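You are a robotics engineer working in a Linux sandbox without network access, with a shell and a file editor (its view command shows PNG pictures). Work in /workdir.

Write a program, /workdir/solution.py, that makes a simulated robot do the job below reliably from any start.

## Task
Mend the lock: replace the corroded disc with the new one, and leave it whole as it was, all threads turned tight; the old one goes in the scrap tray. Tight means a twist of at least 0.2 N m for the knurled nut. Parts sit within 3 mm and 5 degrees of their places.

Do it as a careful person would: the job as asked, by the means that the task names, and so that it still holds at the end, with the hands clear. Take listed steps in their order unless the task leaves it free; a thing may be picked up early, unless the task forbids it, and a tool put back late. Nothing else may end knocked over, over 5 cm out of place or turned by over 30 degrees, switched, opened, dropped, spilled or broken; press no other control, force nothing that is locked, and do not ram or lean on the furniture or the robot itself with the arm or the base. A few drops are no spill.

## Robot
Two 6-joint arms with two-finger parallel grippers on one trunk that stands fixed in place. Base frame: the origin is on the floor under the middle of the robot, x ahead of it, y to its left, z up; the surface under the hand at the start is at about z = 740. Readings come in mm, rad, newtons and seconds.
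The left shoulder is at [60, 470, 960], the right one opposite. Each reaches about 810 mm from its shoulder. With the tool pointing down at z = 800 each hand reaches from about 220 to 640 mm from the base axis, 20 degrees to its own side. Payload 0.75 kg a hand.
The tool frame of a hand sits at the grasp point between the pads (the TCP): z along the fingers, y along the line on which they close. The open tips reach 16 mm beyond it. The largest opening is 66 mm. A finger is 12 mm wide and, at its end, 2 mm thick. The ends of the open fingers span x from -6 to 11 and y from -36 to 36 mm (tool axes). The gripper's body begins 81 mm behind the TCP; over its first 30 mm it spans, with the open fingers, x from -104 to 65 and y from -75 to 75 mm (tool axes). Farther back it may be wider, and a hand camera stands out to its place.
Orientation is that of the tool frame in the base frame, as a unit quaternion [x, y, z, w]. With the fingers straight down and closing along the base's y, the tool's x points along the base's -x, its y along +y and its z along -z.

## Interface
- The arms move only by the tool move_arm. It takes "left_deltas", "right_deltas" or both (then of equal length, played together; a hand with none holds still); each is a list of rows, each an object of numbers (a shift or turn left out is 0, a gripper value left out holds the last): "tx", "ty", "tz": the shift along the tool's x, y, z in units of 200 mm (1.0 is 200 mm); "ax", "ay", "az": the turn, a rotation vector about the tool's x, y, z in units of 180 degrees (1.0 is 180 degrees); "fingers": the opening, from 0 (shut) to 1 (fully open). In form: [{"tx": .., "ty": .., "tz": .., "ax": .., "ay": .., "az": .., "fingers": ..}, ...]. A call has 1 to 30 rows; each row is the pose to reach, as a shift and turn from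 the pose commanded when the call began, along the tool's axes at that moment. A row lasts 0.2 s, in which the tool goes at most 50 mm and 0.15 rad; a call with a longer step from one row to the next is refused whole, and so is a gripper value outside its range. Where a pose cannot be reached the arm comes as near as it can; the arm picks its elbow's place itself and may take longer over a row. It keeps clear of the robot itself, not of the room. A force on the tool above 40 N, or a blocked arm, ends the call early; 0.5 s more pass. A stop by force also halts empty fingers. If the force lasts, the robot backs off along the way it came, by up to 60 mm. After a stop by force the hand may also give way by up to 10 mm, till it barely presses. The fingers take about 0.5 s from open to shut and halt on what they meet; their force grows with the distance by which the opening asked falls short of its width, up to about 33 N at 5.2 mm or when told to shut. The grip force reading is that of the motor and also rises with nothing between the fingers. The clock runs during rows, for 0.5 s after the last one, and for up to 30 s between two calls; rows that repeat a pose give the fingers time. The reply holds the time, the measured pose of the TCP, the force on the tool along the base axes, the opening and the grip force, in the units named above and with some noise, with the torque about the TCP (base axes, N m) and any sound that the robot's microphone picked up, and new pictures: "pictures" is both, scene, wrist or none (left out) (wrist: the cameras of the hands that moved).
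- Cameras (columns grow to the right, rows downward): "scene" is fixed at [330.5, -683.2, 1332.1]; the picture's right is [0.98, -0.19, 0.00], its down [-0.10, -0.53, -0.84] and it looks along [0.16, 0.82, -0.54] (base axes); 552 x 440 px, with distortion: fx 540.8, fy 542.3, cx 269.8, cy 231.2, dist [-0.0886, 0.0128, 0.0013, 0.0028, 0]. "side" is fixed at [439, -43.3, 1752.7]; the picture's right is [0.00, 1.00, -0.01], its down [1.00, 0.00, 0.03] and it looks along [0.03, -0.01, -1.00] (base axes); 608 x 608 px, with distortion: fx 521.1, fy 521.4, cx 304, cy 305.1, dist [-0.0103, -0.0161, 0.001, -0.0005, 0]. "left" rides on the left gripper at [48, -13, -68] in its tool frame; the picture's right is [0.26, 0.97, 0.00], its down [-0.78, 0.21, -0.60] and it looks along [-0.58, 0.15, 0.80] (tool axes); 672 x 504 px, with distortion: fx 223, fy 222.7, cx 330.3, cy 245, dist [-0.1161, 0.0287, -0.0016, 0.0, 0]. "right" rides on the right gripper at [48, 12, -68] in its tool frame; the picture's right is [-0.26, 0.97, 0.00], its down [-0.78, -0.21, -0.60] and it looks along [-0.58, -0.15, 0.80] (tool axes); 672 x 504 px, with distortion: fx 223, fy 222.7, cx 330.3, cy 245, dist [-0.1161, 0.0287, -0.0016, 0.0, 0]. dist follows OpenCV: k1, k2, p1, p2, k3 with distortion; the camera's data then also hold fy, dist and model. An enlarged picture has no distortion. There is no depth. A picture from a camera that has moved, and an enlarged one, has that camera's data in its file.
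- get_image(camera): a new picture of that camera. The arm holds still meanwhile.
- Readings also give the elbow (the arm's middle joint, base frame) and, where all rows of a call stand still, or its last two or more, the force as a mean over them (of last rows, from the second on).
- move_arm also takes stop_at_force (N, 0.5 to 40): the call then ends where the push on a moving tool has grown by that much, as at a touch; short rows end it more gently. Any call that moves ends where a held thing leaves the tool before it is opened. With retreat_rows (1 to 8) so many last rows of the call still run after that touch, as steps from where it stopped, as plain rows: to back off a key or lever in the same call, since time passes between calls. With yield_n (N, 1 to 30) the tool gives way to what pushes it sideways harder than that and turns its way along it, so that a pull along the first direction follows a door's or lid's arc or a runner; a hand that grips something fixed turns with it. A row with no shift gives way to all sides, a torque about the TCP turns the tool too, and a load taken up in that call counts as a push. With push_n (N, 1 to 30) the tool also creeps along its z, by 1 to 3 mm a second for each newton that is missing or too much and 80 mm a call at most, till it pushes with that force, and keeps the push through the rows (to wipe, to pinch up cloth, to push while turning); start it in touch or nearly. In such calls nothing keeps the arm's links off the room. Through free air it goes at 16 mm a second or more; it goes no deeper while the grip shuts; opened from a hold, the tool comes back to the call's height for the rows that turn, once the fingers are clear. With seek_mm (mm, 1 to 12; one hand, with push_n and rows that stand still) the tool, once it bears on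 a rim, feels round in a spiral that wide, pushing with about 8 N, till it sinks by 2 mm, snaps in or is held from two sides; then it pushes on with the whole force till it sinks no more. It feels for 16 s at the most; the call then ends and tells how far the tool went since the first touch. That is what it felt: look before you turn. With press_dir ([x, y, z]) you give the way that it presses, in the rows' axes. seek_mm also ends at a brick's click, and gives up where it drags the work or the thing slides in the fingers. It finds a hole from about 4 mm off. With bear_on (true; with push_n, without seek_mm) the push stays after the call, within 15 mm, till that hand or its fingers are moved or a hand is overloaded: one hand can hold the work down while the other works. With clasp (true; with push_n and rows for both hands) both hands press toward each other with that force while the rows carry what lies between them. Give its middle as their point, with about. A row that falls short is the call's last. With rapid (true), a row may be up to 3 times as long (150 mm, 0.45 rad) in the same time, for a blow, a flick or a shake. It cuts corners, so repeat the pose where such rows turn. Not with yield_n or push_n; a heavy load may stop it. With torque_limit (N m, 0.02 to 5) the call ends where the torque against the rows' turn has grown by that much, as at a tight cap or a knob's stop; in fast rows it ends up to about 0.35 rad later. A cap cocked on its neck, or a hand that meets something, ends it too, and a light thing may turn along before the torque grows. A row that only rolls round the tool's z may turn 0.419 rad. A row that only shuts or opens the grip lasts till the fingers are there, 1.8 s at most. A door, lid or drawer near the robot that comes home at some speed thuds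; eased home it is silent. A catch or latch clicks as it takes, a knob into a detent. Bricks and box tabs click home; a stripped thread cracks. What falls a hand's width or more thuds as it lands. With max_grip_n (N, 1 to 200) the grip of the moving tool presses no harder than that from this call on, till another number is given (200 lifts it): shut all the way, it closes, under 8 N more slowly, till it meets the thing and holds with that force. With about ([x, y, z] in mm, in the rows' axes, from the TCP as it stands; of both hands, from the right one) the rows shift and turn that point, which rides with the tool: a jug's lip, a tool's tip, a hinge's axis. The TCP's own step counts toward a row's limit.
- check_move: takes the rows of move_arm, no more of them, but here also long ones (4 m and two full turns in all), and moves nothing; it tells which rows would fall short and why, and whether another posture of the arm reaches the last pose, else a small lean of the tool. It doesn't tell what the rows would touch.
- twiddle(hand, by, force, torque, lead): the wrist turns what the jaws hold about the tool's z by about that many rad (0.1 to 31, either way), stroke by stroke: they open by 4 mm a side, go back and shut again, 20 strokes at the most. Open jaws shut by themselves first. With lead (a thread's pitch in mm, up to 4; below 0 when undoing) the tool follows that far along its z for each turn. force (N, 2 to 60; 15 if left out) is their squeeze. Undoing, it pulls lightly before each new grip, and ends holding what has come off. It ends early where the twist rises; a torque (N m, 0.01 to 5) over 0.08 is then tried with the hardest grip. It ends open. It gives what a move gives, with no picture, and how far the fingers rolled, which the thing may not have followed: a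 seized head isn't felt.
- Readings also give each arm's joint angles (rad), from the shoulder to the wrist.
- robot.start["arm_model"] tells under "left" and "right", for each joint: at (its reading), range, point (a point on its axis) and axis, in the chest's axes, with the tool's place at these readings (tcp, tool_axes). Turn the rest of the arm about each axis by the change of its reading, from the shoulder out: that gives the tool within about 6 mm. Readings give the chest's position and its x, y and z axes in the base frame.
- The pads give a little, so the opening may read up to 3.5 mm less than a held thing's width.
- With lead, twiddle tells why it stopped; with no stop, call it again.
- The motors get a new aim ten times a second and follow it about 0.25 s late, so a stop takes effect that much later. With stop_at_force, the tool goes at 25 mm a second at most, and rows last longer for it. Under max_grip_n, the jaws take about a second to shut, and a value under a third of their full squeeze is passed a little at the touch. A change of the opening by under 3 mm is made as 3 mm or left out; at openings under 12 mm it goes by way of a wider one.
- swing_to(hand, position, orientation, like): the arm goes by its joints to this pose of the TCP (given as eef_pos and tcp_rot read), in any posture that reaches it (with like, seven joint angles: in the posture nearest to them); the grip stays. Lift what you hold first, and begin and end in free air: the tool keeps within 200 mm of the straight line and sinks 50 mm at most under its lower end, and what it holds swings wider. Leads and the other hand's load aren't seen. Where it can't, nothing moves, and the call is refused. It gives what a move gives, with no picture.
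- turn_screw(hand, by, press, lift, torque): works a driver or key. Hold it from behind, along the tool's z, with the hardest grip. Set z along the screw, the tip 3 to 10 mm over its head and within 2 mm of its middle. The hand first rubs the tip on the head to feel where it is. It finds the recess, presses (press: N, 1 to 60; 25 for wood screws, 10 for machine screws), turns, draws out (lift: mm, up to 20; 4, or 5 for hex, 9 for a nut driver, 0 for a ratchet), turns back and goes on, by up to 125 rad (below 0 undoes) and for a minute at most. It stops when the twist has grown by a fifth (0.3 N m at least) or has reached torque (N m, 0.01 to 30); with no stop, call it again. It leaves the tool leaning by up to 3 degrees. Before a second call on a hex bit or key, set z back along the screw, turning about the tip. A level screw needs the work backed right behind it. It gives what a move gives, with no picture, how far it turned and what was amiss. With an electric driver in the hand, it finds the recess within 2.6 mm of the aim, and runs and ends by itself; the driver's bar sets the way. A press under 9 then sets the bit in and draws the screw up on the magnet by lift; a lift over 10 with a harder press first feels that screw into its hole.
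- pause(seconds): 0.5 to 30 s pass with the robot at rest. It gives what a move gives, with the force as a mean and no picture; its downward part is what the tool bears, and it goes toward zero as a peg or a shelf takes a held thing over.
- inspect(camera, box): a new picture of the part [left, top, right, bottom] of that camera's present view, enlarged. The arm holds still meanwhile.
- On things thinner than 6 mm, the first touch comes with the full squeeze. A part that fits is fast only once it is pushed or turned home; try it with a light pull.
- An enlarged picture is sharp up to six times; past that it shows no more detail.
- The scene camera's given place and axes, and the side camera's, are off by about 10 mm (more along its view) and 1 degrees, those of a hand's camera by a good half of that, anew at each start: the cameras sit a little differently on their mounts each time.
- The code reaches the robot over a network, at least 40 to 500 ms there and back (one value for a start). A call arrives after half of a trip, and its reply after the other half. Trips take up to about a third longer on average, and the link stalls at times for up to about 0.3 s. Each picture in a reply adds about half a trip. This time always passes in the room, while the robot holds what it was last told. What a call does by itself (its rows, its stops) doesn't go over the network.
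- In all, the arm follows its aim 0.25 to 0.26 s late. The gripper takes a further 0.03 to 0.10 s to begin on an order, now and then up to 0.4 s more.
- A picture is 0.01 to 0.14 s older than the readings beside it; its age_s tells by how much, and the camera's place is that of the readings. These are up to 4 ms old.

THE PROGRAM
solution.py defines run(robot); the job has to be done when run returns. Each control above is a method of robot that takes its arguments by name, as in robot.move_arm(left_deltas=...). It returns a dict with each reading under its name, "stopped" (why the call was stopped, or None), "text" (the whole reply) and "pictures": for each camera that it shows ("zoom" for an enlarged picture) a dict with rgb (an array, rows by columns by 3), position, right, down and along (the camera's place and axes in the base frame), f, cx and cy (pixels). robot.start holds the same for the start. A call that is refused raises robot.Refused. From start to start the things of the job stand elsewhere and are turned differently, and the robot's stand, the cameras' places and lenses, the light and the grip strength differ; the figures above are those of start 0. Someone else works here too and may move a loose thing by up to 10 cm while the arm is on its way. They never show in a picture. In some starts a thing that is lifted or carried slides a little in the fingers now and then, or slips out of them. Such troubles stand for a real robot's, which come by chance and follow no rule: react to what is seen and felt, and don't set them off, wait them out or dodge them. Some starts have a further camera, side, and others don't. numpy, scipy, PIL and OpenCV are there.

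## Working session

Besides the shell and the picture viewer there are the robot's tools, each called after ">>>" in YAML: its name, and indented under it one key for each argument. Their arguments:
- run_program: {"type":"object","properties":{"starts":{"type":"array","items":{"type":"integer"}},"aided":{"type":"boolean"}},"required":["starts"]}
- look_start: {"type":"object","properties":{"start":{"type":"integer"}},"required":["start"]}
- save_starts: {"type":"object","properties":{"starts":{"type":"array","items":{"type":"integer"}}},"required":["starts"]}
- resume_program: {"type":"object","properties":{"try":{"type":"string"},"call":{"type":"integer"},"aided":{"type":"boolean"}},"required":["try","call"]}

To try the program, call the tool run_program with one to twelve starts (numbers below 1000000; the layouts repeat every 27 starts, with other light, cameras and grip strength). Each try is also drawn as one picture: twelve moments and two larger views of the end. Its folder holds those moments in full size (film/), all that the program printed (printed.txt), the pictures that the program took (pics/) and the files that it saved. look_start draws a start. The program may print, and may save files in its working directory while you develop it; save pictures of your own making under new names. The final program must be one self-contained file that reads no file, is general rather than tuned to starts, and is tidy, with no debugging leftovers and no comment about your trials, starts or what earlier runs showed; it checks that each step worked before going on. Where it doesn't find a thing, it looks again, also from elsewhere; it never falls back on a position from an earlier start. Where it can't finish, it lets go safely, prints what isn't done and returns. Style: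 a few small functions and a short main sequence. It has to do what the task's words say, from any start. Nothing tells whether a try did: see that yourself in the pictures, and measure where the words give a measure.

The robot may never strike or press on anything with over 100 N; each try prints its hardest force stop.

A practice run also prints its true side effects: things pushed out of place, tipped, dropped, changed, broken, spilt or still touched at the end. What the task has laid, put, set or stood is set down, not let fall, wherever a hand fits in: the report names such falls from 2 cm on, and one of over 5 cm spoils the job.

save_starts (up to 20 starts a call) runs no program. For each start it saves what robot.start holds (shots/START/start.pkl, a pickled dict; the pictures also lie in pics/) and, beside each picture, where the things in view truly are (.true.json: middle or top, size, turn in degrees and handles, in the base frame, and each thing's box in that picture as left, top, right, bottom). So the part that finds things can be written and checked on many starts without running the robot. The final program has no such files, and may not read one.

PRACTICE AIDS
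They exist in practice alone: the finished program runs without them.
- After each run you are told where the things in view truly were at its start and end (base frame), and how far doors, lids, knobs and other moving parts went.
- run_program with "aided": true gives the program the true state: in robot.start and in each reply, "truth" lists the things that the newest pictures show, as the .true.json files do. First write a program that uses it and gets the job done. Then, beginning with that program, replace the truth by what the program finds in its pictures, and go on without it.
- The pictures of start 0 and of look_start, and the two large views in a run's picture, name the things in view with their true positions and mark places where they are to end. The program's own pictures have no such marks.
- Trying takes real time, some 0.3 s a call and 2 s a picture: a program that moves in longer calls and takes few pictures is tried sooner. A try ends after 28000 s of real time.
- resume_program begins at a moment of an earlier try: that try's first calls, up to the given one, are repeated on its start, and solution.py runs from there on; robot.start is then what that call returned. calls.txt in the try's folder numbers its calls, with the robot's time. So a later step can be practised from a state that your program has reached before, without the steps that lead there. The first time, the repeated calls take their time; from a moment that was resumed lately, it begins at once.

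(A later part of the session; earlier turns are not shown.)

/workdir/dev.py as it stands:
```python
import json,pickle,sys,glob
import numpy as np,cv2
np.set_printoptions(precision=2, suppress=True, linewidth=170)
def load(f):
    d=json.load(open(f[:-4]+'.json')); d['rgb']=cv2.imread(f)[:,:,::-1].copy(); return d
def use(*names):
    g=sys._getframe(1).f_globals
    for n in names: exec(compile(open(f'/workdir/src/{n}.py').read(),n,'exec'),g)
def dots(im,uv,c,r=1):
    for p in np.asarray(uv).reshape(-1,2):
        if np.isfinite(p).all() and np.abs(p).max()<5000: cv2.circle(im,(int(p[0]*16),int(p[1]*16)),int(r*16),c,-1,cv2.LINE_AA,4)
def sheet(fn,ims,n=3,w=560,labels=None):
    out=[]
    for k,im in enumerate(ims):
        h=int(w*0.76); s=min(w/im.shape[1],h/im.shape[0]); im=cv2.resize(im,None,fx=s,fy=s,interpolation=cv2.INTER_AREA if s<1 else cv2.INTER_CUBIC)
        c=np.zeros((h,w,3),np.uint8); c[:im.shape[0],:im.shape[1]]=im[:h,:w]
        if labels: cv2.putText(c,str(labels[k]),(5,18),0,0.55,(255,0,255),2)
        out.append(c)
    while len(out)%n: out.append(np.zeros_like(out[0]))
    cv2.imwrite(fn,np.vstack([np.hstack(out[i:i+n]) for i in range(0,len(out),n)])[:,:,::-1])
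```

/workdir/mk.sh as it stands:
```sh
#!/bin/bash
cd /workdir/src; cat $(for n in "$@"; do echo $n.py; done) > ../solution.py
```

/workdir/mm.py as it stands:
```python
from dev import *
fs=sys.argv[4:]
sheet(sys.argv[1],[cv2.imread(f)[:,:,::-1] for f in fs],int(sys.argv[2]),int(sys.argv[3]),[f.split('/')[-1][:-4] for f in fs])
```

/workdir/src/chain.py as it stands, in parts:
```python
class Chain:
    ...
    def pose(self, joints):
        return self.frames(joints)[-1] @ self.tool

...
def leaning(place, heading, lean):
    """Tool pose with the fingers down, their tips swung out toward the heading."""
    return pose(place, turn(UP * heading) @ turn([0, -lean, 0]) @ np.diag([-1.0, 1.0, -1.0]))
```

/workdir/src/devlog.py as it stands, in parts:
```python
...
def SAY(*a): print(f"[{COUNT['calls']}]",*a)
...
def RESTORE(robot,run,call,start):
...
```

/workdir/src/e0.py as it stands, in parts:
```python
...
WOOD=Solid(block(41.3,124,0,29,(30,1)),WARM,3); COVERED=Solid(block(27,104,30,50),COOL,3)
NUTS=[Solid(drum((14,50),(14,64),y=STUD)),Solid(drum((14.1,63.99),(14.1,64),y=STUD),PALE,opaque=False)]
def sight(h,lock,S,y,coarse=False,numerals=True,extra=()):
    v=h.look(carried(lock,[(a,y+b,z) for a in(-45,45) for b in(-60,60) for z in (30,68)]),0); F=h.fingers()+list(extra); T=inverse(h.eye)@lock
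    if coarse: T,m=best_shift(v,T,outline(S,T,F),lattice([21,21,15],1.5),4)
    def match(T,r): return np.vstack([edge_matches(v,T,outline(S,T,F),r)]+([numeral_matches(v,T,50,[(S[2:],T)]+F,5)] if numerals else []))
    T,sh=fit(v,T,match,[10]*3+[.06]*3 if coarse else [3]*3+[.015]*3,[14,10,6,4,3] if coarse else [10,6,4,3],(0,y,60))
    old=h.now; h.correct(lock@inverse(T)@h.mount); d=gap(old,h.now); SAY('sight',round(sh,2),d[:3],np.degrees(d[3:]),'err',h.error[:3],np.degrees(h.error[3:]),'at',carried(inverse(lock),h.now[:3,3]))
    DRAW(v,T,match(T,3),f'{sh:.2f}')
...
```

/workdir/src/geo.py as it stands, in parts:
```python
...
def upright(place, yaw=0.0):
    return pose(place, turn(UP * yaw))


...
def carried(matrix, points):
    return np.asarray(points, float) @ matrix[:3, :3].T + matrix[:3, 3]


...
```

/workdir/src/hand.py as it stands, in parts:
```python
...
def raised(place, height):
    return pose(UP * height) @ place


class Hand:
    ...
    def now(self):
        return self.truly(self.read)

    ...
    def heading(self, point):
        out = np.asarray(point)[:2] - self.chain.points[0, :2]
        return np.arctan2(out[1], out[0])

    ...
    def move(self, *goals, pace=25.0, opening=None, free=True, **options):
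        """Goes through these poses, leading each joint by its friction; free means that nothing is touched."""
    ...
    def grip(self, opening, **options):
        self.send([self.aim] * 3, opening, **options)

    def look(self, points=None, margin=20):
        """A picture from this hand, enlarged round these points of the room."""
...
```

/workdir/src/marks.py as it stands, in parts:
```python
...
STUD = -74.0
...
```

```bash
cd /workdir; sed -n 1,60p runs/008_start0/printed.txt | cut -c1-220; python3 - <<'E'
import pickle
log=pickle.load(open('runs/008_start0/log.pkl','rb'))
for e in log[20:24]:
    print(e['call'],e['kind'],e.get('truth'))
print([e for e in log if e['kind']=='send'][10]['text'])
E
```

```text
True
True
[7] sight 0.8 [-0.94 -3.2   0.38] [ 1.01 -3.55 -1.66] err [ 1.48 -2.99  0.38] [ 3.15 -1.93 -1.66] at [ -2.62  68.83 123.08]
[9] sight 0.81 [-0.05 -0.49 -0.36] [ 0.2  -0.18 -0.13] err [ 1.75 -3.39  0.02] [ 3.41 -1.93 -1.8 ] at [ 1.16 72.31 73.07]
 [11] l t23.3 p [467.82  94.27 794.93] lead [  1.   8.  13.  -5. -13.  -1.] F [ 0.4 -1.3  2.1] T [0.04 0.1  0.  ] w 43.9 0.1 
[12] sight 0.75 [ 0.18 -0.04 -0.08] [-0.13  0.2  -0.23] err [ 1.92 -3.3  -0.06] [ 3.18 -1.88 -2.02] at [ 1.26 71.16 54.45]
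 [13] l t25.2 p [468.7   94.33 792.53] lead [  5. -41.  14.  -7.  -6.  10.] F [ 8.2 -5.5 -2.6] T [0.06 0.06 0.  ] w 43.9 0.0 
 [14] l t26.5 p [465.27  95.98 792.66] lead [  3. -39.   8.  -3.  -1.   9.] F [ 3.7 -2.7 -2.8] T [-0.09 -0.08 -0.01] w 43.9 0.0 
 [15] l t27.7 p [466.52  92.66 796.54] lead [ -2. -37.  -5.  -4. -10.   5.] F [-0.6  0.8 -2.8] T [0.06 0.04 0.  ] w 43.9 0.0 
 [16] l t29.0 p [468.63  95.8  793.23] lead [ 0. 10.  3. -6.  2.  1.] F [-0.3  0.9  1. ] T [-0.05 -0.08 -0.01] w 43.9 0.1 
 [17] l t30.2 p [466.73  94.74 794.04] lead [ 4. 10. -9. -5.  2.  6.] F [-5.4  4.5  0.3] T [-0.05 -0.1   0.  ] w 43.9 0.0 
 [18] l t31.7 p [466.91  95.01 794.05] lead [ 3.  8. -4. -2. -4.  3.] F [-3.9  4.2  3.8] T [-0.05  0.08 -0.01] w 23.8 32.9 
[19] sight 0.72 [0.07 0.03 0.13] [ 0.02 -0.05 -0.15] err [ 1.95 -3.24  0.07] [ 3.23 -1.9  -2.17] at [ 0.23 71.86 53.7 ]
 [21] l t33.8 p [467.02  95.05 794.28] lead [ 2.  3. -8.  1.  7. -0.] F [-4.6  3.3 -0.9] T [-0.26 -0.11 -0.01] w 23.8 33.2 
 [22] l t34.8 p [466.79  95.06 794.28] lead [ 2. -4. -9.  0. 13.  0.] F [ 0.   0.3 -5.9] T [-0.25 -0.17  0.  ] w 23.8 33.0 
 [23] l t35.8 p [466.63  95.09 794.39] lead [  3. -12.  -7.  -2.  15.   4.] F [  0.6   0.  -12.4] T [-0.26 -0.25  0.05] w 23.8 33.0 
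 [24] l t36.8 p [466.38  95.05 796.3 ] lead [  2. -19.  -2.  -1.  12.   3.] F [ 2.3 -1.5 -4.2] T [-0.15 -0.19  0.  ] w 23.8 32.7 
 [25] l t37.8 p [466.26  95.29 797.51] lead [  2. -24.  -1.   0.  14.   2.] F [ 2.2 -1.8 -4.4] T [-0.14 -0.21  0.03] w 23.8 33.1 
 [26] l t38.8 p [466.34  95.13 798.81] lead [  1. -31.   2.   1.  15.   1.] F [ 4.2 -3.8 -6.1] T [-0.16 -0.2   0.  ] w 23.8 32.8 
 [27] l t39.7 p [466.23  95.12 799.31] lead [  1. -36.  -1.   1.  23.  -0.] F [ 9.6 -7.1 -7.6] T [-0.21 -0.26  0.01] w 23.8 33.2 
 [28] l t40.8 p [465.88  95.28 801.03] lead [  1. -42.   3.   2.  21.  -1.] F [10.  -7.7 -8.2] T [-0.26 -0.28  0.02] w 23.8 33.4 
 [29] l t41.8 p [462.29  98.6  805.1 ] lead [  2. -42.   3.  -1.  -2.   3.] F [ 0.8  0.2 -3.1] T [-0.09 -0.08 -0.01] w 23.8 32.9 
 [30] l t42.7 p [462.48  98.16 810.18] lead [  1. -38.  -1.   2.   3.   1.] F [ 1.9 -1.  -2.4] T [-0.08 -0.09 -0.03] w 23.8 32.8 
 [31] l t44.5 p [466.92  94.36 820.79] lead [ -1. -42.  10.  -4.  -8.  -0.] F [ 5.6 -4.4 -1.4] T [0.09 0.11 0.01] w 23.8 33.5 
 [33] l t48.4 p [375.57 188.84 756.48] lead [ -3.  14.  13.   1. -15.  -0.] F [ 0.7 -2.   2.2] T [ 0.1   0.08 -0.02] w 23.8 33.1 
 [34] l t49.8 p [374.64 189.14 752.86] lead [-4. 13.  6. -2. -1.  2.] F [ 0.5 -1.1  2.3] T [ 0.06  0.09 -0.04] w 23.8 32.5 
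 [35] l t50.9 p [375.33 190.27 752.88] lead [ -1.  10.  -3. -10.  -4.   9.] F [-3.7  3.3  0.6] T [-0.07 -0.08  0.  ] w 23.8 32.7 
 [36] l t52.9 p [374.51 189.83 744.29] lead [  4.  11.  11.  -8. -13.   8.] F [0.2 1.8 4.6] T [0.13 0.13 0.04] w 23.8 33.2 
 [38] l t54.7 p [375.52 189.15 743.87] lead [  4.  19.  11.  -9. -15.  11.] F [-1.7  1.5 10.9] T [ 0.23  0.23 -0.01] w 23.8 33.0 
 [40] l t56.7 p [374.9  189.73 741.47] lead [  2.  13.  10.  -4. -12.   6.] F [ 0.4 -0.3  8.8] T [0.25 0.02 0.03] w 43.9 0.2 
 [41] l t58.5 p [376.07 188.61 771.54] lead [ -2. -26. -11.  -9.  11.   5.] F [-0.7 -1.  -2.9] T [-0.06 -0.1   0.  ] w 43.9 0.1 
 [43] l t60.8 p [375.46 190.67 835.75] lead [ -3. -21. -16.  -2.  12.   4.] F [ 0.3  0.1 -3.5] T [-0.07 -0.1   0.02] w 43.9 0.1 
[45] sight 0.77 [-0.81 -0.14  0.19] [ 0.3  -0.31  0.84] err [ 1.47 -3.9   0.26] [ 3.67 -1.88 -1.34] at [ -1.71  26.33 122.09]
[47] sight 0.73 [ 0.32 -0.28 -0.32] [-0.05  0.09 -0.34] err [ 1.89 -3.88 -0.06] [ 3.57 -1.86 -1.68] at [ 0.12 24.46 72.03]
 [52] l t73.8 p [465.93  49.84 793.53] lead [ -0.   8.   7.  -1. -12.   3.] F [-0.4  0.9  2.4] T [0.08 0.1  0.01] w 43.9 0.1 
 [53] l t75.0 p [470.64  44.76 799.  ] lead [ 2.  4. -3. -1. -5.  2.] F [-6.5  5.6  0.2] T [-0.08 -0.08  0.  ] w 43.9 0.0 
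 [54] l t76.2 p [465.29  49.05 794.83] lead [-0.  3. 11. -2. -1.  2.] F [0.9 0.  0.7] T [-0.09 -0.06  0.01] w 43.9 0.1 
 [55] l t77.4 p [466.47  48.97 793.63] lead [-2. -6.  7. -4. -7.  2.] F [ 2.  -1.7  1. ] T [0.06 0.1  0.  ] w 43.9 0.1 
[56] sight 0.78 [ 0.   -0.25  0.35] [ 0.04  0.1  -0.15] err [ 2.07 -4.06  0.29] [ 3.53 -1.77 -1.83] at [-0.2  25.81 53.59]
 [57] l t79.8 p [466.96  48.76 793.87] lead [-0. -6.  7. -8. -5.  6.] F [-2.6  1.1  1. ] T [ 0.04 -0.07  0.01] w 23.8 32.7 
[58] sight 0.77 [ 0.01 -0.04 -0.05] [ 0.02 -0.02  0.01] err [ 2.11 -4.08  0.24] [ 3.56 -1.77 -1.82] at [ 0.18 25.8  53.47]
 [60] l t83.5 p [467.34  47.24 822.33] lead [ -1. -42.   2.  -3.  -6.   4.] F [-0.6  0.4 -2.7] T [-0.15 -0.1  -0.02] w 23.8 33.2 
 [62] l t87.3 p [375.25 128.86 756.11] lead [ 1. 14.  9.  3. -8. -9.] F [ 1.6 -1.7  2.1] T [ 0.11  0.06 -0.02] w 23.8 33.0 
 [63] l t88.5 p [375.34 129.97 753.51] lead [-3. 12.  7.  2. -5. -3.] F [ 0.7 -0.5  1.1] T [ 0.1   0.06 -0.03] w 23.8 32.6 
 [64] l t90.5 p [374.57 129.77 743.32] lead [-1. 12. -2. -4. -6.  3.] F [-3.1  2.6  2. ] T [0.1  0.08 0.02] w 23.8 32.3 
 [66] l t92.3 p [375.84 128.57 743.31] lead [  5.  17.   9. -11.  -6.  12.] F [-1.1  1.5  6.8] T [0.06 0.01 0.03] w 23.8 33.1 
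 [68] l t94.3 p [374.88 128.7  742.22] lead [  4.  15.   9. -13.  -8.  13.] F [ 0.2 -1.3  8.9] T [ 0.29 -0.01 -0.05] w 43.9 0.1 
 [69] l t96.2 p [375.22 127.95 772.11] lead [  1. -31.  -2.  -5.  -5.   5.] F [-0.8  1.9 -3.8] T [-0.06 -0.08  0.  ] w 43.9 0.0 
 [71] l t98.4 p [376.92 128.31 836.51] lead [ -2. -30.  -4.  -3.  -2.   6.] F [-0.9 -0.9 -2.8] T [-0.07 -0.08  0.  ] w 43.9 0.1 
[73] sight 0.8 [-0.9   0.07  0.72] [-0.24  0.08  0.54] err [ 1.44 -4.69  0.95] [ 3.35 -1.88 -1.28] at [ -0.05 -20.   122.29]
[75] sight 0.76 [ 0.22 -0.68 -0.22] [ 0.32  0.33 -0.32] err [ 2.1  -4.99  0.73] [ 3.31 -1.43 -1.61] at [ -0.96 -21.24  76.39]
 [77] l t107.7 p [467.61   2.55 792.17] lead [ -0.   7.  15.  -0. -10.   3.] F [ 1.5 -0.3  3.7] T [0.17 0.05 0.09] w 43.9 0.0 
 [78] l t108.9 p [466.2    3.35 792.37] lead [  2. -36.   4.  -1.  -3.   3.] F [ 6.8 -7.4 -0.8] T [ 0.07  0.04 -0.01] w 43.9 0.2 
 [79] l t110.1 p [467.05   2.29 796.77] lead [  2. -14.  -6.  -1.  -1.   1.] F [-4.   4.8 -1.3] T [-0.09 -0.06  0.  ] w 43.9 0.0 
 [80] l t111.3 p [467.48   1.68 795.47] lead [ 1. 11. -5. -1.  1. -1.] F [-1.4  2.5  1.8] T [0.08 0.1  0.  ] w 43.9 0.2 
 [81] l t112.6 p [466.61   2.58 792.26] lead [-1.  6.  1.  2. -0.  2.] F [-4.5  4.8  2.3] T [-0.07 -0.11  0.02] w 43.9 0.2 
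 [82] l t114.0 p [466.34   2.57 792.27] lead [ -3. -42.  12.   0.  -5.  -0.] F [ 6.3 -6.6 -2.2] T [ 0.05  0.07 -0.04] w 43.9 0.0 
[83] sight 0.71 [ 0.06 -0.08  0.1 ] [-0.21 -0.01 -0.14] err [ 2.2  -5.    0.83] [ 3.17 -1.6  -1.75] at [ -0.24 -20.51  52.18]
 [84] l t115.8 p [466.11   3.02 792.76] lead [ -0. -41.   6.  -4.  -5.   3.] F [ 0.6 -1.6 -1.9] T [-0.08 -0.12 -0.01] w 43.9 0.1 
 [85] l t117.1 p [467.59   1.85 794.97] lead [  1. -41.  -2.  -5.  -2.   4.] F [ 1.6 -2.1 -1.2] T [0.04 0.1  0.02] w 43.9 0.0 
21 send [{'name': 'disc', 'centre': [322.0, 194.0, 746.0], 'size': [30.0, 30.0, 12.0], 'yaw': -169.0, 'tilt': 0, 'foot_top_z': [740.0, 751.0]}, {'name': 'lock cover', 'centre': [467.0, 22.0, 781.0], 'size': [208.0, 54.0, 18.0], 'yaw': -90.0, 'tilt': 0, 'foot_top_z': [772.0, 790.0]}, {'name': 'knurled nut', 'centre': [467.0, -52.0, 797.0], 'size': [28.0, 28.0, 14.0], 'yaw': -90.0, 'tilt': 0, 'foot_top_z': [790.0, 804.0]}, {'name': 'lock knob', 'centre': [467.0, 94.0, 799.0], 'size': [25.0, 25.0, 17.0], 'yaw': -90.0, 'tilt': 0, 'foot_top_z': [791.0, 808.0]}, {'name': 'lock knob', 'centre': [467.0, 49.0, 799.0], 'size': [25.0, 25.0, 17.0], 'yaw': -90.0, 'tilt': 0, 'foot_top_z': [791.0, 808.0]}, {'name': 'lock knob', 'centre': [467.0, 3.0, 799.0], 'size': [25.0, 25.0, 17.0], 'yaw': -90.0, 'tilt': 0, 'foot_top_z': [791.0, 808.0]}, {'name': 'scrap', 'top': [553.0, 272.0, 744.0], 'size': [114.0, 84.0], 'yaw': -88.0}, {'name': 'scrap tray', 'centre': [553.0, 272.0, 751.0], 'size': [120.0, 90.0, 22.0], 'yaw': -88.0, 'tilt': 0, 'foot_top_z': [740.0, 762.0]}, {'name': 'leaflet', 'centre': [678.0, -100.0, 873.0], 'size': [420.0, 193.0, 265.0], 'yaw': -75.0, 'tilt': 0, 'foot_top_z': [740.0, 1005.0]}]
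22 send [{'name': 'disc', 'centre': [322.0, 194.0, 746.0], 'size': [30.0, 30.0, 12.0], 'yaw': -169.0, 'tilt': 0, 'foot_top_z': [740.0, 751.0]}, {'name': 'lock cover', 'centre': [467.0, 22.0, 781.0], 'size': [208.0, 54.0, 18.0], 'yaw': -90.0, 'tilt': 0, 'foot_top_z': [772.0, 790.0]}, {'name': 'knurled nut', 'centre': [467.0, -52.0, 797.0], 'size': [28.0, 28.0, 14.0], 'yaw': -90.0, 'tilt': 0, 'foot_top_z': [790.0, 804.0]}, {'name': 'lock knob', 'centre': [467.0, 94.0, 799.0], 'size': [25.0, 25.0, 17.0], 'yaw': -90.0, 'tilt': 0, 'foot_top_z': [791.0, 808.0]}, {'name': 'lock knob', 'centre': [467.0, 49.0, 799.0], 'size': [25.0, 25.0, 17.0], 'yaw': -90.0, 'tilt': 0, 'foot_top_z': [791.0, 808.0]}, {'name': 'lock knob', 'centre': [467.0, 3.0, 799.0], 'size': [25.0, 25.0, 17.0], 'yaw': -90.0, 'tilt': 0, 'foot_top_z': [791.0, 808.0]}, {'name': 'scrap', 'top': [553.0, 272.0, 744.0], 'size': [114.0, 84.0], 'yaw': -88.0}, {'name': 'scrap tray', 'centre': [553.0, 272.0, 751.0], 'size': [120.0, 90.0, 22.0], 'yaw': -88.0, 'tilt': 0, 'foot_top_z': [740.0, 762.0]}, {'name': 'leaflet', 'centre': [678.0, -100.0, 873.0], 'size': [420.0, 193.0, 265.0], 'yaw': -75.0, 'tilt': 0, 'foot_top_z': [740.0, 1005.0]}]
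23 send [{'name': 'disc', 'centre': [322.0, 194.0, 746.0], 'size': [30.0, 30.0, 12.0], 'yaw': -169.0, 'tilt': 0, 'foot_top_z': [740.0, 751.0]}, {'name': 'lock cover', 'centre': [467.0, 22.0, 781.0], 'size': [208.0, 54.0, 18.0], 'yaw': -90.0, 'tilt': 0, 'foot_top_z': [772.0, 790.0]}, {'name': 'knurled nut', 'centre': [467.0, -52.0, 797.0], 'size': [28.0, 28.0, 14.0], 'yaw': -90.0, 'tilt': 0, 'foot_top_z': [790.0, 804.0]}, {'name': 'lock knob', 'centre': [467.0, 94.0, 799.0], 'size': [25.0, 25.0, 17.0], 'yaw': -90.0, 'tilt': 0, 'foot_top_z': [791.0, 808.0]}, {'name': 'lock knob', 'centre': [467.0, 49.0, 799.0], 'size': [25.0, 25.0, 17.0], 'yaw': -90.0, 'tilt': 0, 'foot_top_z': [791.0, 808.0]}, {'name': 'lock knob', 'centre': [467.0, 3.0, 799.0], 'size': [25.0, 25.0, 17.0], 'yaw': -90.0, 'tilt': 0, 'foot_top_z': [791.0, 808.0]}, {'name': 'scrap', 'top': [553.0, 272.0, 744.0], 'size': [114.0, 84.0], 'yaw': -88.0}, {'name': 'scrap tray', 'centre': [553.0, 272.0, 751.0], 'size': [120.0, 90.0, 22.0], 'yaw': -88.0, 'tilt': 0, 'foot_top_z': [740.0, 762.0]}, {'name': 'leaflet', 'centre': [678.0, -100.0, 873.0], 'size': [420.0, 193.0, 265.0], 'yaw': -75.0, 'tilt': 0, 'foot_top_z': [740.0, 1005.0]}]
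24 send [{'name': 'disc', 'centre': [322.0, 194.0, 746.0], 'size': [30.0, 30.0, 12.0], 'yaw': -169.0, 'tilt': 0, 'foot_top_z': [740.0, 751.0]}, {'name': 'lock cover', 'centre': [467.0, 22.0, 781.0], 'size': [208.0, 54.0, 18.0], 'yaw': -90.0, 'tilt': 0, 'foot_top_z': [772.0, 790.0]}, {'name': 'knurled nut', 'centre': [467.0, -52.0, 797.0], 'size': [28.0, 28.0, 14.0], 'yaw': -90.0, 'tilt': 0, 'foot_top_z': [790.0, 804.0]}, {'name': 'lock knob', 'centre': [467.0, 95.0, 801.0], 'size': [25.0, 25.0, 17.0], 'yaw': -90.0, 'tilt': 0, 'foot_top_z': [793.0, 810.0]}, {'name': 'lock knob', 'centre': [467.0, 49.0, 799.0], 'size': [25.0, 25.0, 17.0], 'yaw': -90.0, 'tilt': 0, 'foot_top_z': [791.0, 808.0]}, {'name': 'lock knob', 'centre': [467.0, 3.0, 799.0], 'size': [25.0, 25.0, 17.0], 'yaw': -90.0, 'tilt': 0, 'foot_top_z': [791.0, 808.0]}, {'name': 'scrap', 'top': [553.0, 272.0, 744.0], 'size': [114.0, 84.0], 'yaw': -88.0}, {'name': 'scrap tray', 'centre': [553.0, 272.0, 751.0], 'size': [120.0, 90.0, 22.0], 'yaw': -88.0, 'tilt': 0, 'foot_top_z': [740.0, 762.0]}, {'name': 'leaflet', 'centre': [678.0, -100.0, 873.0], 'size': [420.0, 193.0, 265.0], 'yaw': -75.0, 'tilt': 0, 'foot_top_z': [740.0, 1005.0]}]
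time: 29.0
left_eef_pos: [471.7, 98.7, 809.5]
left_tcp_rot: [0.345, 0.937, -0.039, 0.027]
left_force: [-0.3, 0.9, 1.0]
left_torque: [-0.05, -0.08, -0.01]
left_grip_width: 43.9
left_grip_force: 0.1
left_joint angles: [0.714, 0.824, 0.0, 1.129, 0.059, 1.114, -0.016]
left_elbow: [257.0, 299.2, 1119.9]
right_eef_pos: [303.4, -297.7, 954.7]
right_tcp_rot: [-0.25, 0.968, 0.008, 0.012]
right_force: [0.7, 0.8, -1.0]
right_torque: [0.07, -0.07, 0.02]
right_grip_width: 65.9
right_grip_force: 0.0
right_joint angles: [0.613, -0.15, 0.0, 2.101, 0.005, 1.162, 0.106]
right_elbow: [70.9, -462.2, 1266.0]
left joints allow a turn about the tool's z of: [2.967, -2.967]
chest position: [-0.1, -0.1, 960.0]
chest axes: [[1.0, 0.0, 0.0], [0.0, 1.0, 0.0], [0.0, 0.0, 1.0]]
```

```bash
cd /workdir; cat >> src/devlog.py <<'E'
def TRUE(robot,name,near=None):
    t=[t for t in (robot.last.get('truth') or []) if name in t['name'] and 'centre' in t]
    if near is not None: t=sorted(t,key=lambda t:np.linalg.norm(np.array(t['centre'])-near))[:1]
    return [(t['name'],t['centre'],t['yaw'],t['tilt'],t['foot_top_z']) for t in t]
E
cat > src/e6.py <<'E'
def about(point,angle): return pose(point)@upright((0,0,0),angle)@pose(-np.asarray(point))
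def main(robot):
    L,R=RESTORE(robot,'008_start0',111,0); lock=pose([467,22.5,740]); VERBOSE[0]=True
    S=[WOOD,COVERED]+NUTS
    p=carried(lock,(0,STUD,53.5)); G=leaning(p,R.heading(p),0.2); A=0.8
    R.move(raised(G,20)); sight(R,lock,S,-50); R.move(raised(about(p,-A)@G,20)); sight(R,lock,S,-50); R.move(about(p,-A)@G,pace=6); sight(R,lock,S,-50)
    rise=0
    for k in range(14):
        R.grip(0); SAY(TRUE(robot,'nut'))
        a=R.now; z0=a[2,3]
        R.move(*[about(p,t)@a for t in np.linspace(0,2*A,2)[1:]],free=False); SAY('stroke',k,TRUE(robot,'nut'),'rise',R.now[2,3]-z0)
        a=R.now
        R.move(raised(a,5),free=False); SAY('pull',R.now[2,3]-a[2,3],TRUE(robot,'nut'))
        if R.now[2,3]-a[2,3]>3.5: break
        R.grip(40); 
        z=TRUE(robot,'nut')[0][1][2]-797
        R.move(raised(about(p,-A)@G,z))
    R.look([p+[0,0,8]],50)
E
./mk.sh geo edges marks chain hand devlog e0 e6
```

```text
(no output)
```

>>> resume_program:
  try: "008_start0"
  call: 111
  aided: true

```text
start 0: the program ran to its end; ended at 396 s after 77 calls; force stops 0; side effects: none; picture: runs/010_start0/film.png
truly, at the start (base frame, mm): disc middle [322.0, 194.0, 746.0], turned -169.0 degrees; lock cover middle [467.0, 22.0, 781.0], turned -90.0 degrees; knurled nut middle [467.0, -52.0, 797.0], turned -90.0 degrees; lock knob middle [467.0, 95.0, 799.0], turned -90.0 degrees; lock knob middle [467.0, 49.0, 799.0], turned -90.0 degrees; lock knob middle [467.0, 3.0, 799.0], turned -90.0 degrees; scrap top [553.0, 272.0, 744.0], turned -88.0 degrees; scrap tray middle [553.0, 272.0, 751.0], turned -88.0 degrees; leaflet middle [678.0, -100.0, 873.0], turned -75.0 degrees
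truly, at the end (base frame, mm): disc middle [322.0, 194.0, 746.0], turned -169.0 degrees; lock cover middle [467.0, 22.0, 781.0], turned -90.0 degrees; knurled nut middle [467.0, -52.0, 801.0], turned 116.0 degrees; lock knob middle [375.0, 188.0, 748.0], turned -91.0 degrees; lock knob middle [375.0, 127.0, 748.0], turned -93.0 degrees; lock knob middle [374.0, 68.0, 748.0], turned -93.0 degrees; scrap top [553.0, 272.0, 744.0], turned -88.0 degrees; leaflet middle [678.0, -100.0, 873.0], turned -75.0 degrees; scrap tray middle [553.0, 272.0, 751.0], turned -88.0 degrees
[-7.  -6.4  1. ] T [ 0.03 -0.11 -0.02] w 25.2 33.0 
[174] stroke 11 [('knurled nut', [467.0, -51.0, 800.0], -64.0, 0, [793.0, 807.0])] rise -0.39160700166996776
 [175] r t354.9 p [466.48 -52.79 796.5 ] lead [ -2. -44.  -5.  -5.   8.   3.] F [  7.1   8.2 -18. ] T [0.05 0.07 0.04] w 25.2 32.9 
[175] pull 0.29989025234374367 [('knurled nut', [467.0, -52.0, 800.0], -65.0, 0, [793.0, 807.0])]
 [176] r t356.5 p [466.38 -52.69 802.1 ] lead [ -2. -37.  -1.  -4.  -4.   1.] F [-1.  -0.3 -2.4] T [ 0.06 -0.15 -0.01] w 40.0 0.1 
 [177] r t362.3 p [467.15 -51.53 796.39] lead [ 3.  7. -0. -7. -1. 10.] F [-5.8 -7.1  0.9] T [ 0.1  -0.1   0.04] w 40.0 0.0 
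 [178] r t363.9 p [467.22 -51.72 796.49] lead [ 4.  6.  2. -9. -4.  8.] F [-4.4 -7.  -0.3] T [ 0.09 -0.13  0.05] w 25.2 32.7 
[178] [('knurled nut', [467.0, -51.0, 800.0], -65.0, 0, [793.0, 807.0])]
 [179] r t369.9 p [466.87 -51.69 796.01] lead [-3.  7. -2.  1. -1. -9.] F [-7.9 -6.6  0.6] T [ 0.04 -0.06 -0.04] w 25.2 33.2 
[179] stroke 12 [('knurled nut', [467.0, -52.0, 800.0], 26.0, 0, [793.0, 807.0])] rise -0.4875932771230964
 [180] r t371.1 p [466.56 -51.67 796.11] lead [ -3. -42.  -7.  -5.  11.  12.] F [  4.1   5.4 -15.1] T [ 0.22 -0.25  0.02] w 25.2 33.1 
[180] pull 0.09887406142252075 [('knurled nut', [467.0, -52.0, 800.0], 26.0, 0, [793.0, 807.0])]
 [181] r t372.7 p [466.77 -51.54 802.4 ] lead [ -3. -33.  -4.  -4.   1.   5.] F [-0.2  0.1 -2.8] T [ 0.1  -0.1  -0.03] w 40.0 0.0 
 [182] r t378.5 p [466.65 -52.35 796.29] lead [  4.  12. -10. -10.   6.  11.] F [-5.3 -7.3  0.4] T [ 0.12 -0.06  0.  ] w 40.0 0.0 
 [183] r t380.1 p [466.85 -51.75 796.29] lead [  4.   9.  -5. -10.   3.  12.] F [-6.8 -7.6  0. ] T [ 0.09 -0.14  0.05] w 25.2 33.0 
[183] [('knurled nut', [467.0, -51.0, 800.0], 25.0, 0, [793.0, 807.0])]
 [184] r t386.2 p [467.07 -52.26 795.9 ] lead [-2.  7. -2. -2. -4. -1.] F [-9.  -8.3  1.7] T [ 0.11 -0.22 -0.07] w 25.2 32.9 
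[184] stroke 13 [('knurled nut', [467.0, -51.0, 801.0], 116.0, 0, [793.0, 808.0])] rise -0.3888545902423175
 [185] r t387.3 p [466.63 -52.31 796.11] lead [ -3. -45.  -6.  -5.   8.   9.] F [ -0.3   4.2 -16.3] T [ 0.27 -0.3   0.02] w 25.2 33.1 
[185] pull 0.20147188234398072 [('knurled nut', [467.0, -52.0, 801.0], 116.0, 0, [794.0, 808.0])]
 [186] r t388.9 p [467.24 -51.94 803.3 ] lead [ -1. -34.  -2.  -7.  -3.   6.] F [-0.5 -0.8 -3.7] T [ 0.06 -0.12  0.  ] w 40.0 0.2 
 [187] r t394.9 p [467.34 -51.31 797.09] lead [ 2.  9. -6. -4.  5.  2.] F [-3.8 -4.7  1.1] T [ 0.06  0.03 -0.03] w 40.0 0.0
```

```bash
cd /workdir; head -40 runs/010_start0/printed.txt | cut -c1-200; grep stroke runs/010_start0/printed.txt
```

```text
 [112] r t157.8 p [466.96 -50.23 809.95] lead [ -3. -38.  21.  -2. -14.  -0.] F [ 7.   7.5 -1.2] T [-0.03  0.13 -0.01] w 43.9 0.1 
[113] sight 0.77 [ 1.04  0.01 -0.25] [ 0.05  1.19 -0.02] err [-1.18  1.24  1.68] [ 1.9  -0.46 -0.92] at [  1.63 -72.06  69.62]
 [114] r t162.2 p [466.78 -50.33 815.08] lead [ 1. 10. -8. -4.  5.  6.] F [-5.  -7.9 -0.7] T [ 0.16 -0.03  0.01] w 43.9 0.1 
[115] sight 0.6 [ 1.68  0.86 -0.96] [-1.21  1.9  -0.13] err [0.57 0.51 0.72] [ 2.55  1.7  -1.08] at [  1.91 -71.92  75.07]
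 [116] r t165.0 p [467.26 -51.92 791.73] lead [  4. -37.  19.  -8. -13.   3.] F [ 6.4  6.4 -1.6] T [-0.09  0.12 -0.01] w 43.9 0.1 
[117] sight 0.62 [-0.82 -0.22  0.07] [ 0.11 -2.07 -0.11] err [-0.13  1.    0.79] [ 1.05  0.26 -1.18] at [ -0.46 -74.5   52.21]
 [118] r t167.2 p [466.04 -51.65 792.  ] lead [  2. -38.  20.  -8. -14.   4.] F [7.  6.1 0.2] T [-0.27  0.09 -0.1 ] w 27.0 33.3 
[118] [('knurled nut', [467.0, -52.0, 797.0], -90.0, 0, [790.0, 804.0])]
 [119] r t173.2 p [466.66 -52.55 791.49] lead [-2.  5. -2. -2. -3.  0.] F [-8.4 -7.2  0.5] T [ 0.12 -0.28 -0.03] w 27.0 33.1 
[119] stroke 0 [('knurled nut', [467.0, -51.0, 797.0], 1.0, 0, [790.0, 804.0])] rise -0.5068272434039045
 [120] r t174.4 p [466.37 -52.55 791.59] lead [ -2. -43. -11.  -7.  15.   9.] F [  6.8   9.2 -12.1] T [ 0.08 -0.09  0.05] w 27.0 33.3 
[120] pull 0.10004157312562256 [('knurled nut', [467.0, -52.0, 797.0], 1.0, 0, [790.0, 804.0])]
 [121] r t176.0 p [467.93 -52.28 799.19] lead [ -1. -32.  -6.  -6.   5.   6.] F [ 1.8  2.3 -2. ] T [ 0.06 -0.1  -0.05] w 40.0 0.0 
 [122] r t182.0 p [467.45 -51.23 794.69] lead [ 4.  6.  3. -9. -5. 12.] F [-5.5 -6.7  0.3] T [ 0.12 -0.07  0.03] w 40.0 0.1 
 [123] r t183.6 p [467.81 -51.68 794.69] lead [ 2.  5.  3. -2. -6.  3.] F [-1.2 -3.7  4.2] T [0.07 0.2  0.  ] w 26.6 32.2 
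[123] [('knurled nut', [467.0, -51.0, 797.0], 3.0, 0, [790.0, 804.0])]
 [124] r t189.6 p [467.02 -51.15 794.4 ] lead [-1.  6. -1. -3. -3. -3.] F [-6.2 -5.6  0.4] T [ 0.02 -0.05 -0.04] w 26.6 33.3 
[124] stroke 1 [('knurled nut', [467.0, -52.0, 797.0], 94.0, 0, [790.0, 804.0])] rise -0.291818950855145
 [125] r t190.8 p [466.7  -51.07 794.5 ] lead [ -1. -44.  -2.  -6.   6.  10.] F [ -1.8   1.2 -16.9] T [ 0.24 -0.17  0.01] w 26.6 32.5 
[125] pull 0.10042926283733777 [('knurled nut', [467.0, -52.0, 797.0], 95.0, 0, [790.0, 804.0])]
 [126] r t192.4 p [467.39 -50.73 798.2 ] lead [ -0. -40.   3.  -8.  -1.   5.] F [ 0.  -1.5 -2.1] T [ 0.09 -0.08 -0.01] w 40.0 0.0 
 [127] r t198.2 p [466.98 -52.01 793.99] lead [ 4.  8. -1. -7. -4.  5.] F [-5.6 -7.5  1.3] T [ 0.14 -0.06 -0.04] w 40.0 0.0 
 [128] r t200.0 p [467.14 -51.74 793.99] lead [ 2.  7.  0. -2. -4. -3.] F [-0.3 -0.8  4.6] T [ 0.09  0.13 -0.05] w 26.6 32.9 
[128] [('knurled nut', [467.0, -51.0, 797.0], 95.0, 0, [790.0, 804.0])]
 [129] r t206.0 p [466.9  -52.01 793.5 ] lead [  0.  13. -14.  -8.   8.  -3.] F [-7.  -5.7  1.6] T [-0.07  0.05 -0.04] w 26.6 32.9 
[129] stroke 2 [('knurled nut', [467.0, -52.0, 798.0], -173.0, 0, [791.0, 805.0])] rise -0.4950750118317728
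 [130] r t207.2 p [466.65 -51.85 793.7 ] lead [ -0. -46.   2.  -8.  -0.   6.] F [  2.    3.3 -11.7] T [ 0.18 -0.24  0.  ] w 26.6 33.4 
[130] pull 0.20037625262125403 [('knurled nut', [467.0, -51.0, 798.0], -173.0, 0, [791.0, 805.0])]
 [131] r t208.8 p [468.54 -51.06 800.7 ] lead [ -0. -34.   2.  -4.   1.   4.] F [ 3.3  2.9 -2.3] T [ 0.08 -0.04 -0.05] w 39.6 0.1 
 [132] r t214.8 p [466.28 -51.59 794.49] lead [ 3. 10. -6. -8. -0.  7.] F [-5.5 -6.8 -0.4] T [ 0.12 -0.02  0.02] w 39.6 0.0 
 [133] r t216.3 p [466.68 -51.62 794.59] lead [ 3.  8. -1. -7. -4.  7.] F [-5.8 -8.1 -0.2] T [ 0.25 -0.13  0.06] w 26.6 33.3 
[133] [('knurled nut', [467.0, -51.0, 798.0], -173.0, 0, [791.0, 805.0])]
 [134] r t222.4 p [467.02 -52.27 794.2 ] lead [-0.  6.  0. -6. -7.  0.] F [-9.4 -8.4  2.5] T [-0.05 -0.19 -0.03] w 26.6 33.1 
[134] stroke 3 [('knurled nut', [467.0, -52.0, 798.0], -80.0, 0, [791.0, 805.0])] rise -0.3919438459020057
 [135] r t223.5 p [466.62 -52.22 794.3 ] lead [ -1. -44.  -6.  -6.   7.   7.] F [  3.1   5.6 -12.6] T [ 0.11 -0.14  0.04] w 26.6 32.7 
[135] pull 0.1014758139664309 [('knurled nut', [467.0, -52.0, 798.0], -80.0, 0, [791.0, 805.0])]
 [136] r t224.9 p [466.93 -51.9  800.3 ] lead [ -1. -35.  -2.  -5.  -4.   0.] F [-1.8 -0.9 -3.4] T [ 0.1  -0.06 -0.01] w 39.6 0.0 
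 [137] r t230.9 p [467.04 -50.99 794.99] lead [ 2. 10. -5. -5.  1.  5.] F [-5.1 -6.5  0.7] T [ 0.1  -0.09  0.07] w 39.6 0.1 
 [138] r t232.5 p [467.21 -51.85 794.79] lead [ 3.  8. -2. -4. -5.  4.] F [-6.8 -7.3  0.9] T [-0.12 -0.18 -0.03] w 26.3 33.1 
[138] [('knurled nut', [467.0, -52.0, 798.0], -79.0, 0, [791.0, 805.0])]
[119] stroke 0 [('knurled nut', [467.0, -51.0, 797.0], 1.0, 0, [790.0, 804.0])] rise -0.5068272434039045
[124] stroke 1 [('knurled nut', [467.0, -52.0, 797.0], 94.0, 0, [790.0, 804.0])] rise -0.291818950855145
[129] stroke 2 [('knurled nut', [467.0, -52.0, 798.0], -173.0, 0, [791.0, 805.0])] rise -0.4950750118317728
[134] stroke 3 [('knurled nut', [467.0, -52.0, 798.0], -80.0, 0, [791.0, 805.0])] rise -0.3919438459020057
[139] stroke 4 [('knurled nut', [467.0, -51.0, 798.0], 14.0, 0, [791.0, 805.0])] rise -0.2909859552650005
[144] stroke 5 [('knurled nut', [467.0, -52.0, 798.0], 112.0, 0, [791.0, 806.0])] rise -0.38854187160120546
[149] stroke 6 [('knurled nut', [467.0, -52.0, 799.0], -157.0, 0, [792.0, 806.0])] rise -0.3921348960151363
[154] stroke 7 [('knurled nut', [467.0, -51.0, 799.0], -66.0, 0, [792.0, 806.0])] rise -0.389231535501267
[159] stroke 8 [('knurled nut', [467.0, -52.0, 799.0], 25.0, 0, [792.0, 806.0])] rise -0.39010776182340123
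[164] stroke 9 [('knurled nut', [467.0, -52.0, 800.0], 115.0, 0, [792.0, 807.0])] rise -0.591685055042035
[169] stroke 10 [('knurled nut', [467.0, -51.0, 800.0], -155.0, 0, [793.0, 807.0])] rise -0.4914290555377647
[174] stroke 11 [('knurled nut', [467.0, -51.0, 800.0], -64.0, 0, [793.0, 807.0])] rise -0.39160700166996776
[179] stroke 12 [('knurled nut', [467.0, -52.0, 800.0], 26.0, 0, [793.0, 807.0])] rise -0.4875932771230964
[184] stroke 13 [('knurled nut', [467.0, -51.0, 801.0], 116.0, 0, [793.0, 808.0])] rise -0.3888545902423175
```

```bash
cd /workdir; grep -o "w 2[0-9.]* " runs/010_start0/printed.txt | tr -d '\n'; echo; cat > src/e6.py <<'E'
def about(point,angle): return pose(point)@upright((0,0,0),angle)@pose(-np.asarray(point))
def main(robot):
    L,R=RESTORE(robot,'010_start0',187,0); lock=pose([467,22.5,740]); VERBOSE[0]=True
    S=[WOOD,COVERED]+NUTS
    p=carried(lock,(0,STUD,53.5)); G=leaning(p,R.heading(p),0.33); A=1.05; z=3.5
    R.move(raised(about(p,-A)@G,z)); R.look([p+[0,0,8]],50)
    for k in range(34):
        R.grip(0); 
        a=R.now; z0=a[2,3]
        R.move(about(p,2*A)@a,raised(about(p,2*A)@a,4),free=False); SAY('stroke',k,TRUE(robot,'nut'),'rise',R.now[2,3]-z0)
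        if R.now[2,3]-z0>2.5: break
        R.grip(40); z+=1/3
        R.move(raised(about(p,-A)@G,z))
    R.look([p+[0,0,8]],50)
    R.move(raised(R.now,20),pace=5,free=False); R.look([p+[0,0,8]],50); SAY(TRUE(robot,'nut'))
E
./mk.sh geo edges marks chain hand devlog e0 e6
```

```text
w 27.0 w 27.0 w 27.0 w 26.6 w 26.6 w 26.6 w 26.6 w 26.6 w 26.6 w 26.6 w 26.6 w 26.6 w 26.3 w 26.3 w 26.3 w 25.9 w 25.2 w 25.2 w 24.8 w 24.8 w 24.8 w 25.2 w 24.8 w 24.8 w 25.2 w 25.2 w 25.2 w 25.2 w 25.2 w 25.2 w 25.2 w 25.2 w 25.2 w 25.2 w 25.2 w 25.2 w 25.2 w 25.2 w 25.2 w 25.2 w 25.2 w 25.2 
```

>>> resume_program:
  try: "010_start0"
  call: 187
  aided: true

```text
start 0: the program ran to its end; ended at 552 s after 50 calls; force stops 0; side effects: lk nut is still touched; picture: runs/011_start0/film.png
truly, at the start (base frame, mm): disc middle [322.0, 194.0, 746.0], turned -169.0 degrees; lock cover middle [467.0, 22.0, 781.0], turned -90.0 degrees; knurled nut middle [467.0, -52.0, 797.0], turned -90.0 degrees; lock knob middle [467.0, 95.0, 799.0], turned -90.0 degrees; lock knob middle [467.0, 49.0, 799.0], turned -90.0 degrees; lock knob middle [467.0, 3.0, 799.0], turned -90.0 degrees; scrap top [553.0, 272.0, 744.0], turned -88.0 degrees; scrap tray middle [553.0, 272.0, 751.0], turned -88.0 degrees; leaflet middle [678.0, -100.0, 873.0], turned -75.0 degrees
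truly, at the end (base frame, mm): disc middle [322.0, 194.0, 746.0], turned -169.0 degrees; lock cover middle [467.0, 22.0, 781.0], turned -90.0 degrees; knurled nut middle [469.0, -51.0, 829.0], turned 8.0 degrees; lock knob middle [375.0, 188.0, 748.0], turned -91.0 degrees; lock knob middle [375.0, 127.0, 748.0], turned -93.0 degrees; lock knob middle [374.0, 68.0, 748.0], turned -93.0 degrees; scrap top [553.0, 272.0, 744.0], turned -88.0 degrees; leaflet middle [678.0, -100.0, 873.0], turned -75.0 degrees; scrap tray middle [553.0, 272.0, 751.0], turned -88.0 degrees
 [-5.3 -7.6 -0.1] T [ 0.13 -0.08  0.06] w 39.6 0.1 
 [220] r t499.9 p [466.43 -51.3  799.03] lead [ 2.  5.  4. -5. -7. -0.] F [-4.4 -8.4 -0.4] T [ 0.38 -0.21  0.02] w 24.8 33.2 
 [221] r t506.7 p [466.74 -52.57 798.07] lead [-3.  8. -6. -2.  2. -2.] F [-6.4 -5.5  0.2] T [ 0.   -0.11 -0.09] w 24.8 33.5 
 [222] r t508.6 p [466.47 -52.56 798.16] lead [ -4. -46.  -4.  -5.   5.   7.] F [  2.4   5.5 -16.1] T [ 0.27 -0.29 -0.09] w 24.8 33.2 
[222] stroke 5 [('knurled nut', [467.0, -51.0, 803.0], 128.0, 0, [796.0, 810.0])] rise -0.8664256140881434
 [223] r t510.2 p [467.74 -52.56 804.87] lead [ -2. -33.  -6.  -6.   2.   5.] F [ 0.4  1.  -2.8] T [ 0.07 -0.15 -0.01] w 40.0 0.1 
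 [224] r t517.0 p [467.26 -51.74 799.32] lead [  5.  10.  -6. -10.   4.   8.] F [-5.3 -6.7 -0.5] T [ 0.15 -0.03  0.04] w 40.0 0.1 
 [225] r t518.5 p [467.57 -51.68 798.53] lead [ 4.  7. -3. -5.  2. 11.] F [-6.6 -7.2  0.6] T [ 0.1  -0.08  0.04] w 40.0 0.1 
 [226] r t520.1 p [467.67 -51.71 798.63] lead [ 4.  5.  1. -4. -2. 10.] F [-4.4 -6.5  1.3] T [ 0.09 -0.1   0.09] w 26.6 33.2 
 [227] r t526.9 p [466.62 -51.14 797.57] lead [-3.  4.  0. -1. -2. -0.] F [-6.9 -6.5  0. ] T [ 0.1  -0.15 -0.07] w 26.6 33.3 
 [228] r t528.7 p [466.16 -51.22 797.76] lead [ -4. -44.  -5.  -4.   7.   2.] F [  3.1   5.9 -16.9] T [ 0.1  -0.1  -0.07] w 26.6 32.6 
[228] stroke 6 [('knurled nut', [467.0, -52.0, 803.0], -111.0, 0, [796.0, 810.0])] rise -0.8666408565860593
 [229] r t530.3 p [467.4  -51.56 803.67] lead [ -2. -36.  -1.  -4.  -2.   4.] F [ 0.9  1.8 -2.8] T [ 0.01 -0.09 -0.06] w 39.6 0.0 
 [230] r t537.1 p [466.35 -51.4  799.42] lead [ 3.  7. -1. -6. -2.  7.] F [-5.4 -6.6  0.3] T [ 0.13 -0.01  0.04] w 39.6 0.0 
 [231] r t538.5 p [466.71 -51.57 798.92] lead [  5.  10.  -9. -10.   8.  12.] F [-4.7 -7.1  1.1] T [0.18 0.01 0.08] w 39.6 0.1 
 [232] r t540.1 p [466.75 -51.3  799.02] lead [ 4.  8. -5. -7.  4.  6.] F [-3.1 -3.1  1.8] T [0.09 0.14 0.04] w 26.6 32.6 
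 [233] r t546.9 p [466.37 -52.1  798.46] lead [-3.  9. -9. -1.  6. -3.] F [-6.4 -5.4  0.3] T [ 0.02 -0.14 -0.02] w 26.6 33.7 
 [234] r t549.0 p [466.64 -53.03 802.56] lead [ -2. -41.   2.  -3.  -8.   6.] F [ 0.4  1.3 -2.9] T [ 0.01 -0.01  0.  ] w 26.6 32.9 
[234] stroke 7 [('knurled nut', [467.0, -52.0, 808.0], 9.0, 1, [801.0, 815.0])] rise 3.5324196346671215
 [236] r t551.7 p [468.43 -52.13 822.96] lead [ -1. -41.  -1.  -4.  -2.   3.] F [-1.  -0.6 -3.3] T [ 0.11 -0.1  -0.06] w 26.6 32.6 
[237] [('knurled nut', [469.0, -51.0, 829.0], 8.0, 1, [821.0, 836.0])]
```

```bash
cd /workdir; ls runs; grep stroke runs/011_start0/printed.txt; tail -12 runs/011_start0/printed.txt | cut -c1-200
```

```text
003_start0
004_start0
005_start0
006_start0
007_start0
007_start4
008_start0
009_start0
010_start0
011_start0
[192] stroke 0 [('knurled nut', [467.0, -52.0, 801.0], -112.0, 0, [794.0, 808.0])] rise -0.9674552770785567
[198] stroke 1 [('knurled nut', [467.0, -52.0, 801.0], 8.0, 0, [794.0, 808.0])] rise -0.9668423414191238
[204] stroke 2 [('knurled nut', [467.0, -51.0, 802.0], 128.0, 0, [795.0, 809.0])] rise -0.6704477401806344
[210] stroke 3 [('knurled nut', [467.0, -52.0, 802.0], -110.0, 0, [795.0, 809.0])] rise -0.764170480346138
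[216] stroke 4 [('knurled nut', [467.0, -52.0, 802.0], 8.0, 0, [795.0, 809.0])] rise -0.968393907627842
[222] stroke 5 [('knurled nut', [467.0, -51.0, 803.0], 128.0, 0, [796.0, 810.0])] rise -0.8664256140881434
[228] stroke 6 [('knurled nut', [467.0, -52.0, 803.0], -111.0, 0, [796.0, 810.0])] rise -0.8666408565860593
[234] stroke 7 [('knurled nut', [467.0, -52.0, 808.0], 9.0, 1, [801.0, 815.0])] rise 3.5324196346671215
 [227] r t526.9 p [466.62 -51.14 797.57] lead [-3.  4.  0. -1. -2. -0.] F [-6.9 -6.5  0. ] T [ 0.1  -0.15 -0.07] w 26.6 33.3 
 [228] r t528.7 p [466.16 -51.22 797.76] lead [ -4. -44.  -5.  -4.   7.   2.] F [  3.1   5.9 -16.9] T [ 0.1  -0.1  -0.07] w 26.6 32.6 
[228] stroke 6 [('knurled nut', [467.0, -52.0, 803.0], -111.0, 0, [796.0, 810.0])] rise -0.8666408565860593
 [229] r t530.3 p [467.4  -51.56 803.67] lead [ -2. -36.  -1.  -4.  -2.   4.] F [ 0.9  1.8 -2.8] T [ 0.01 -0.09 -0.06] w 39.6 0.0 
 [230] r t537.1 p [466.35 -51.4  799.42] lead [ 3.  7. -1. -6. -2.  7.] F [-5.4 -6.6  0.3] T [ 0.13 -0.01  0.04] w 39.6 0.0 
 [231] r t538.5 p [466.71 -51.57 798.92] lead [  5.  10.  -9. -10.   8.  12.] F [-4.7 -7.1  1.1] T [0.18 0.01 0.08] w 39.6 0.1 
 [232] r t540.1 p [466.75 -51.3  799.02] lead [ 4.  8. -5. -7.  4.  6.] F [-3.1 -3.1  1.8] T [0.09 0.14 0.04] w 26.6 32.6 
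 [233] r t546.9 p [466.37 -52.1  798.46] lead [-3.  9. -9. -1.  6. -3.] F [-6.4 -5.4  0.3] T [ 0.02 -0.14 -0.02] w 26.6 33.7 
 [234] r t549.0 p [466.64 -53.03 802.56] lead [ -2. -41.   2.  -3.  -8.   6.] F [ 0.4  1.3 -2.9] T [ 0.01 -0.01  0.  ] w 26.6 32.9 
[234] stroke 7 [('knurled nut', [467.0, -52.0, 808.0], 9.0, 1, [801.0, 815.0])] rise 3.5324196346671215
 [236] r t551.7 p [468.43 -52.13 822.96] lead [ -1. -41.  -1.  -4.  -2.   3.] F [-1.  -0.6 -3.3] T [ 0.11 -0.1  -0.06] w 26.6 32.6 
[237] [('knurled nut', [469.0, -51.0, 829.0], 8.0, 1, [821.0, 836.0])]
```

```bash
cd /workdir; ls runs/011_start0/pics; python3 mm.py v/a.png 3 560 runs/011_start0/pics/*_zoom.png
```

```text
230_zoom.json
230_zoom.png
282_zoom.json
282_zoom.png
284_zoom.json
284_zoom.png
```

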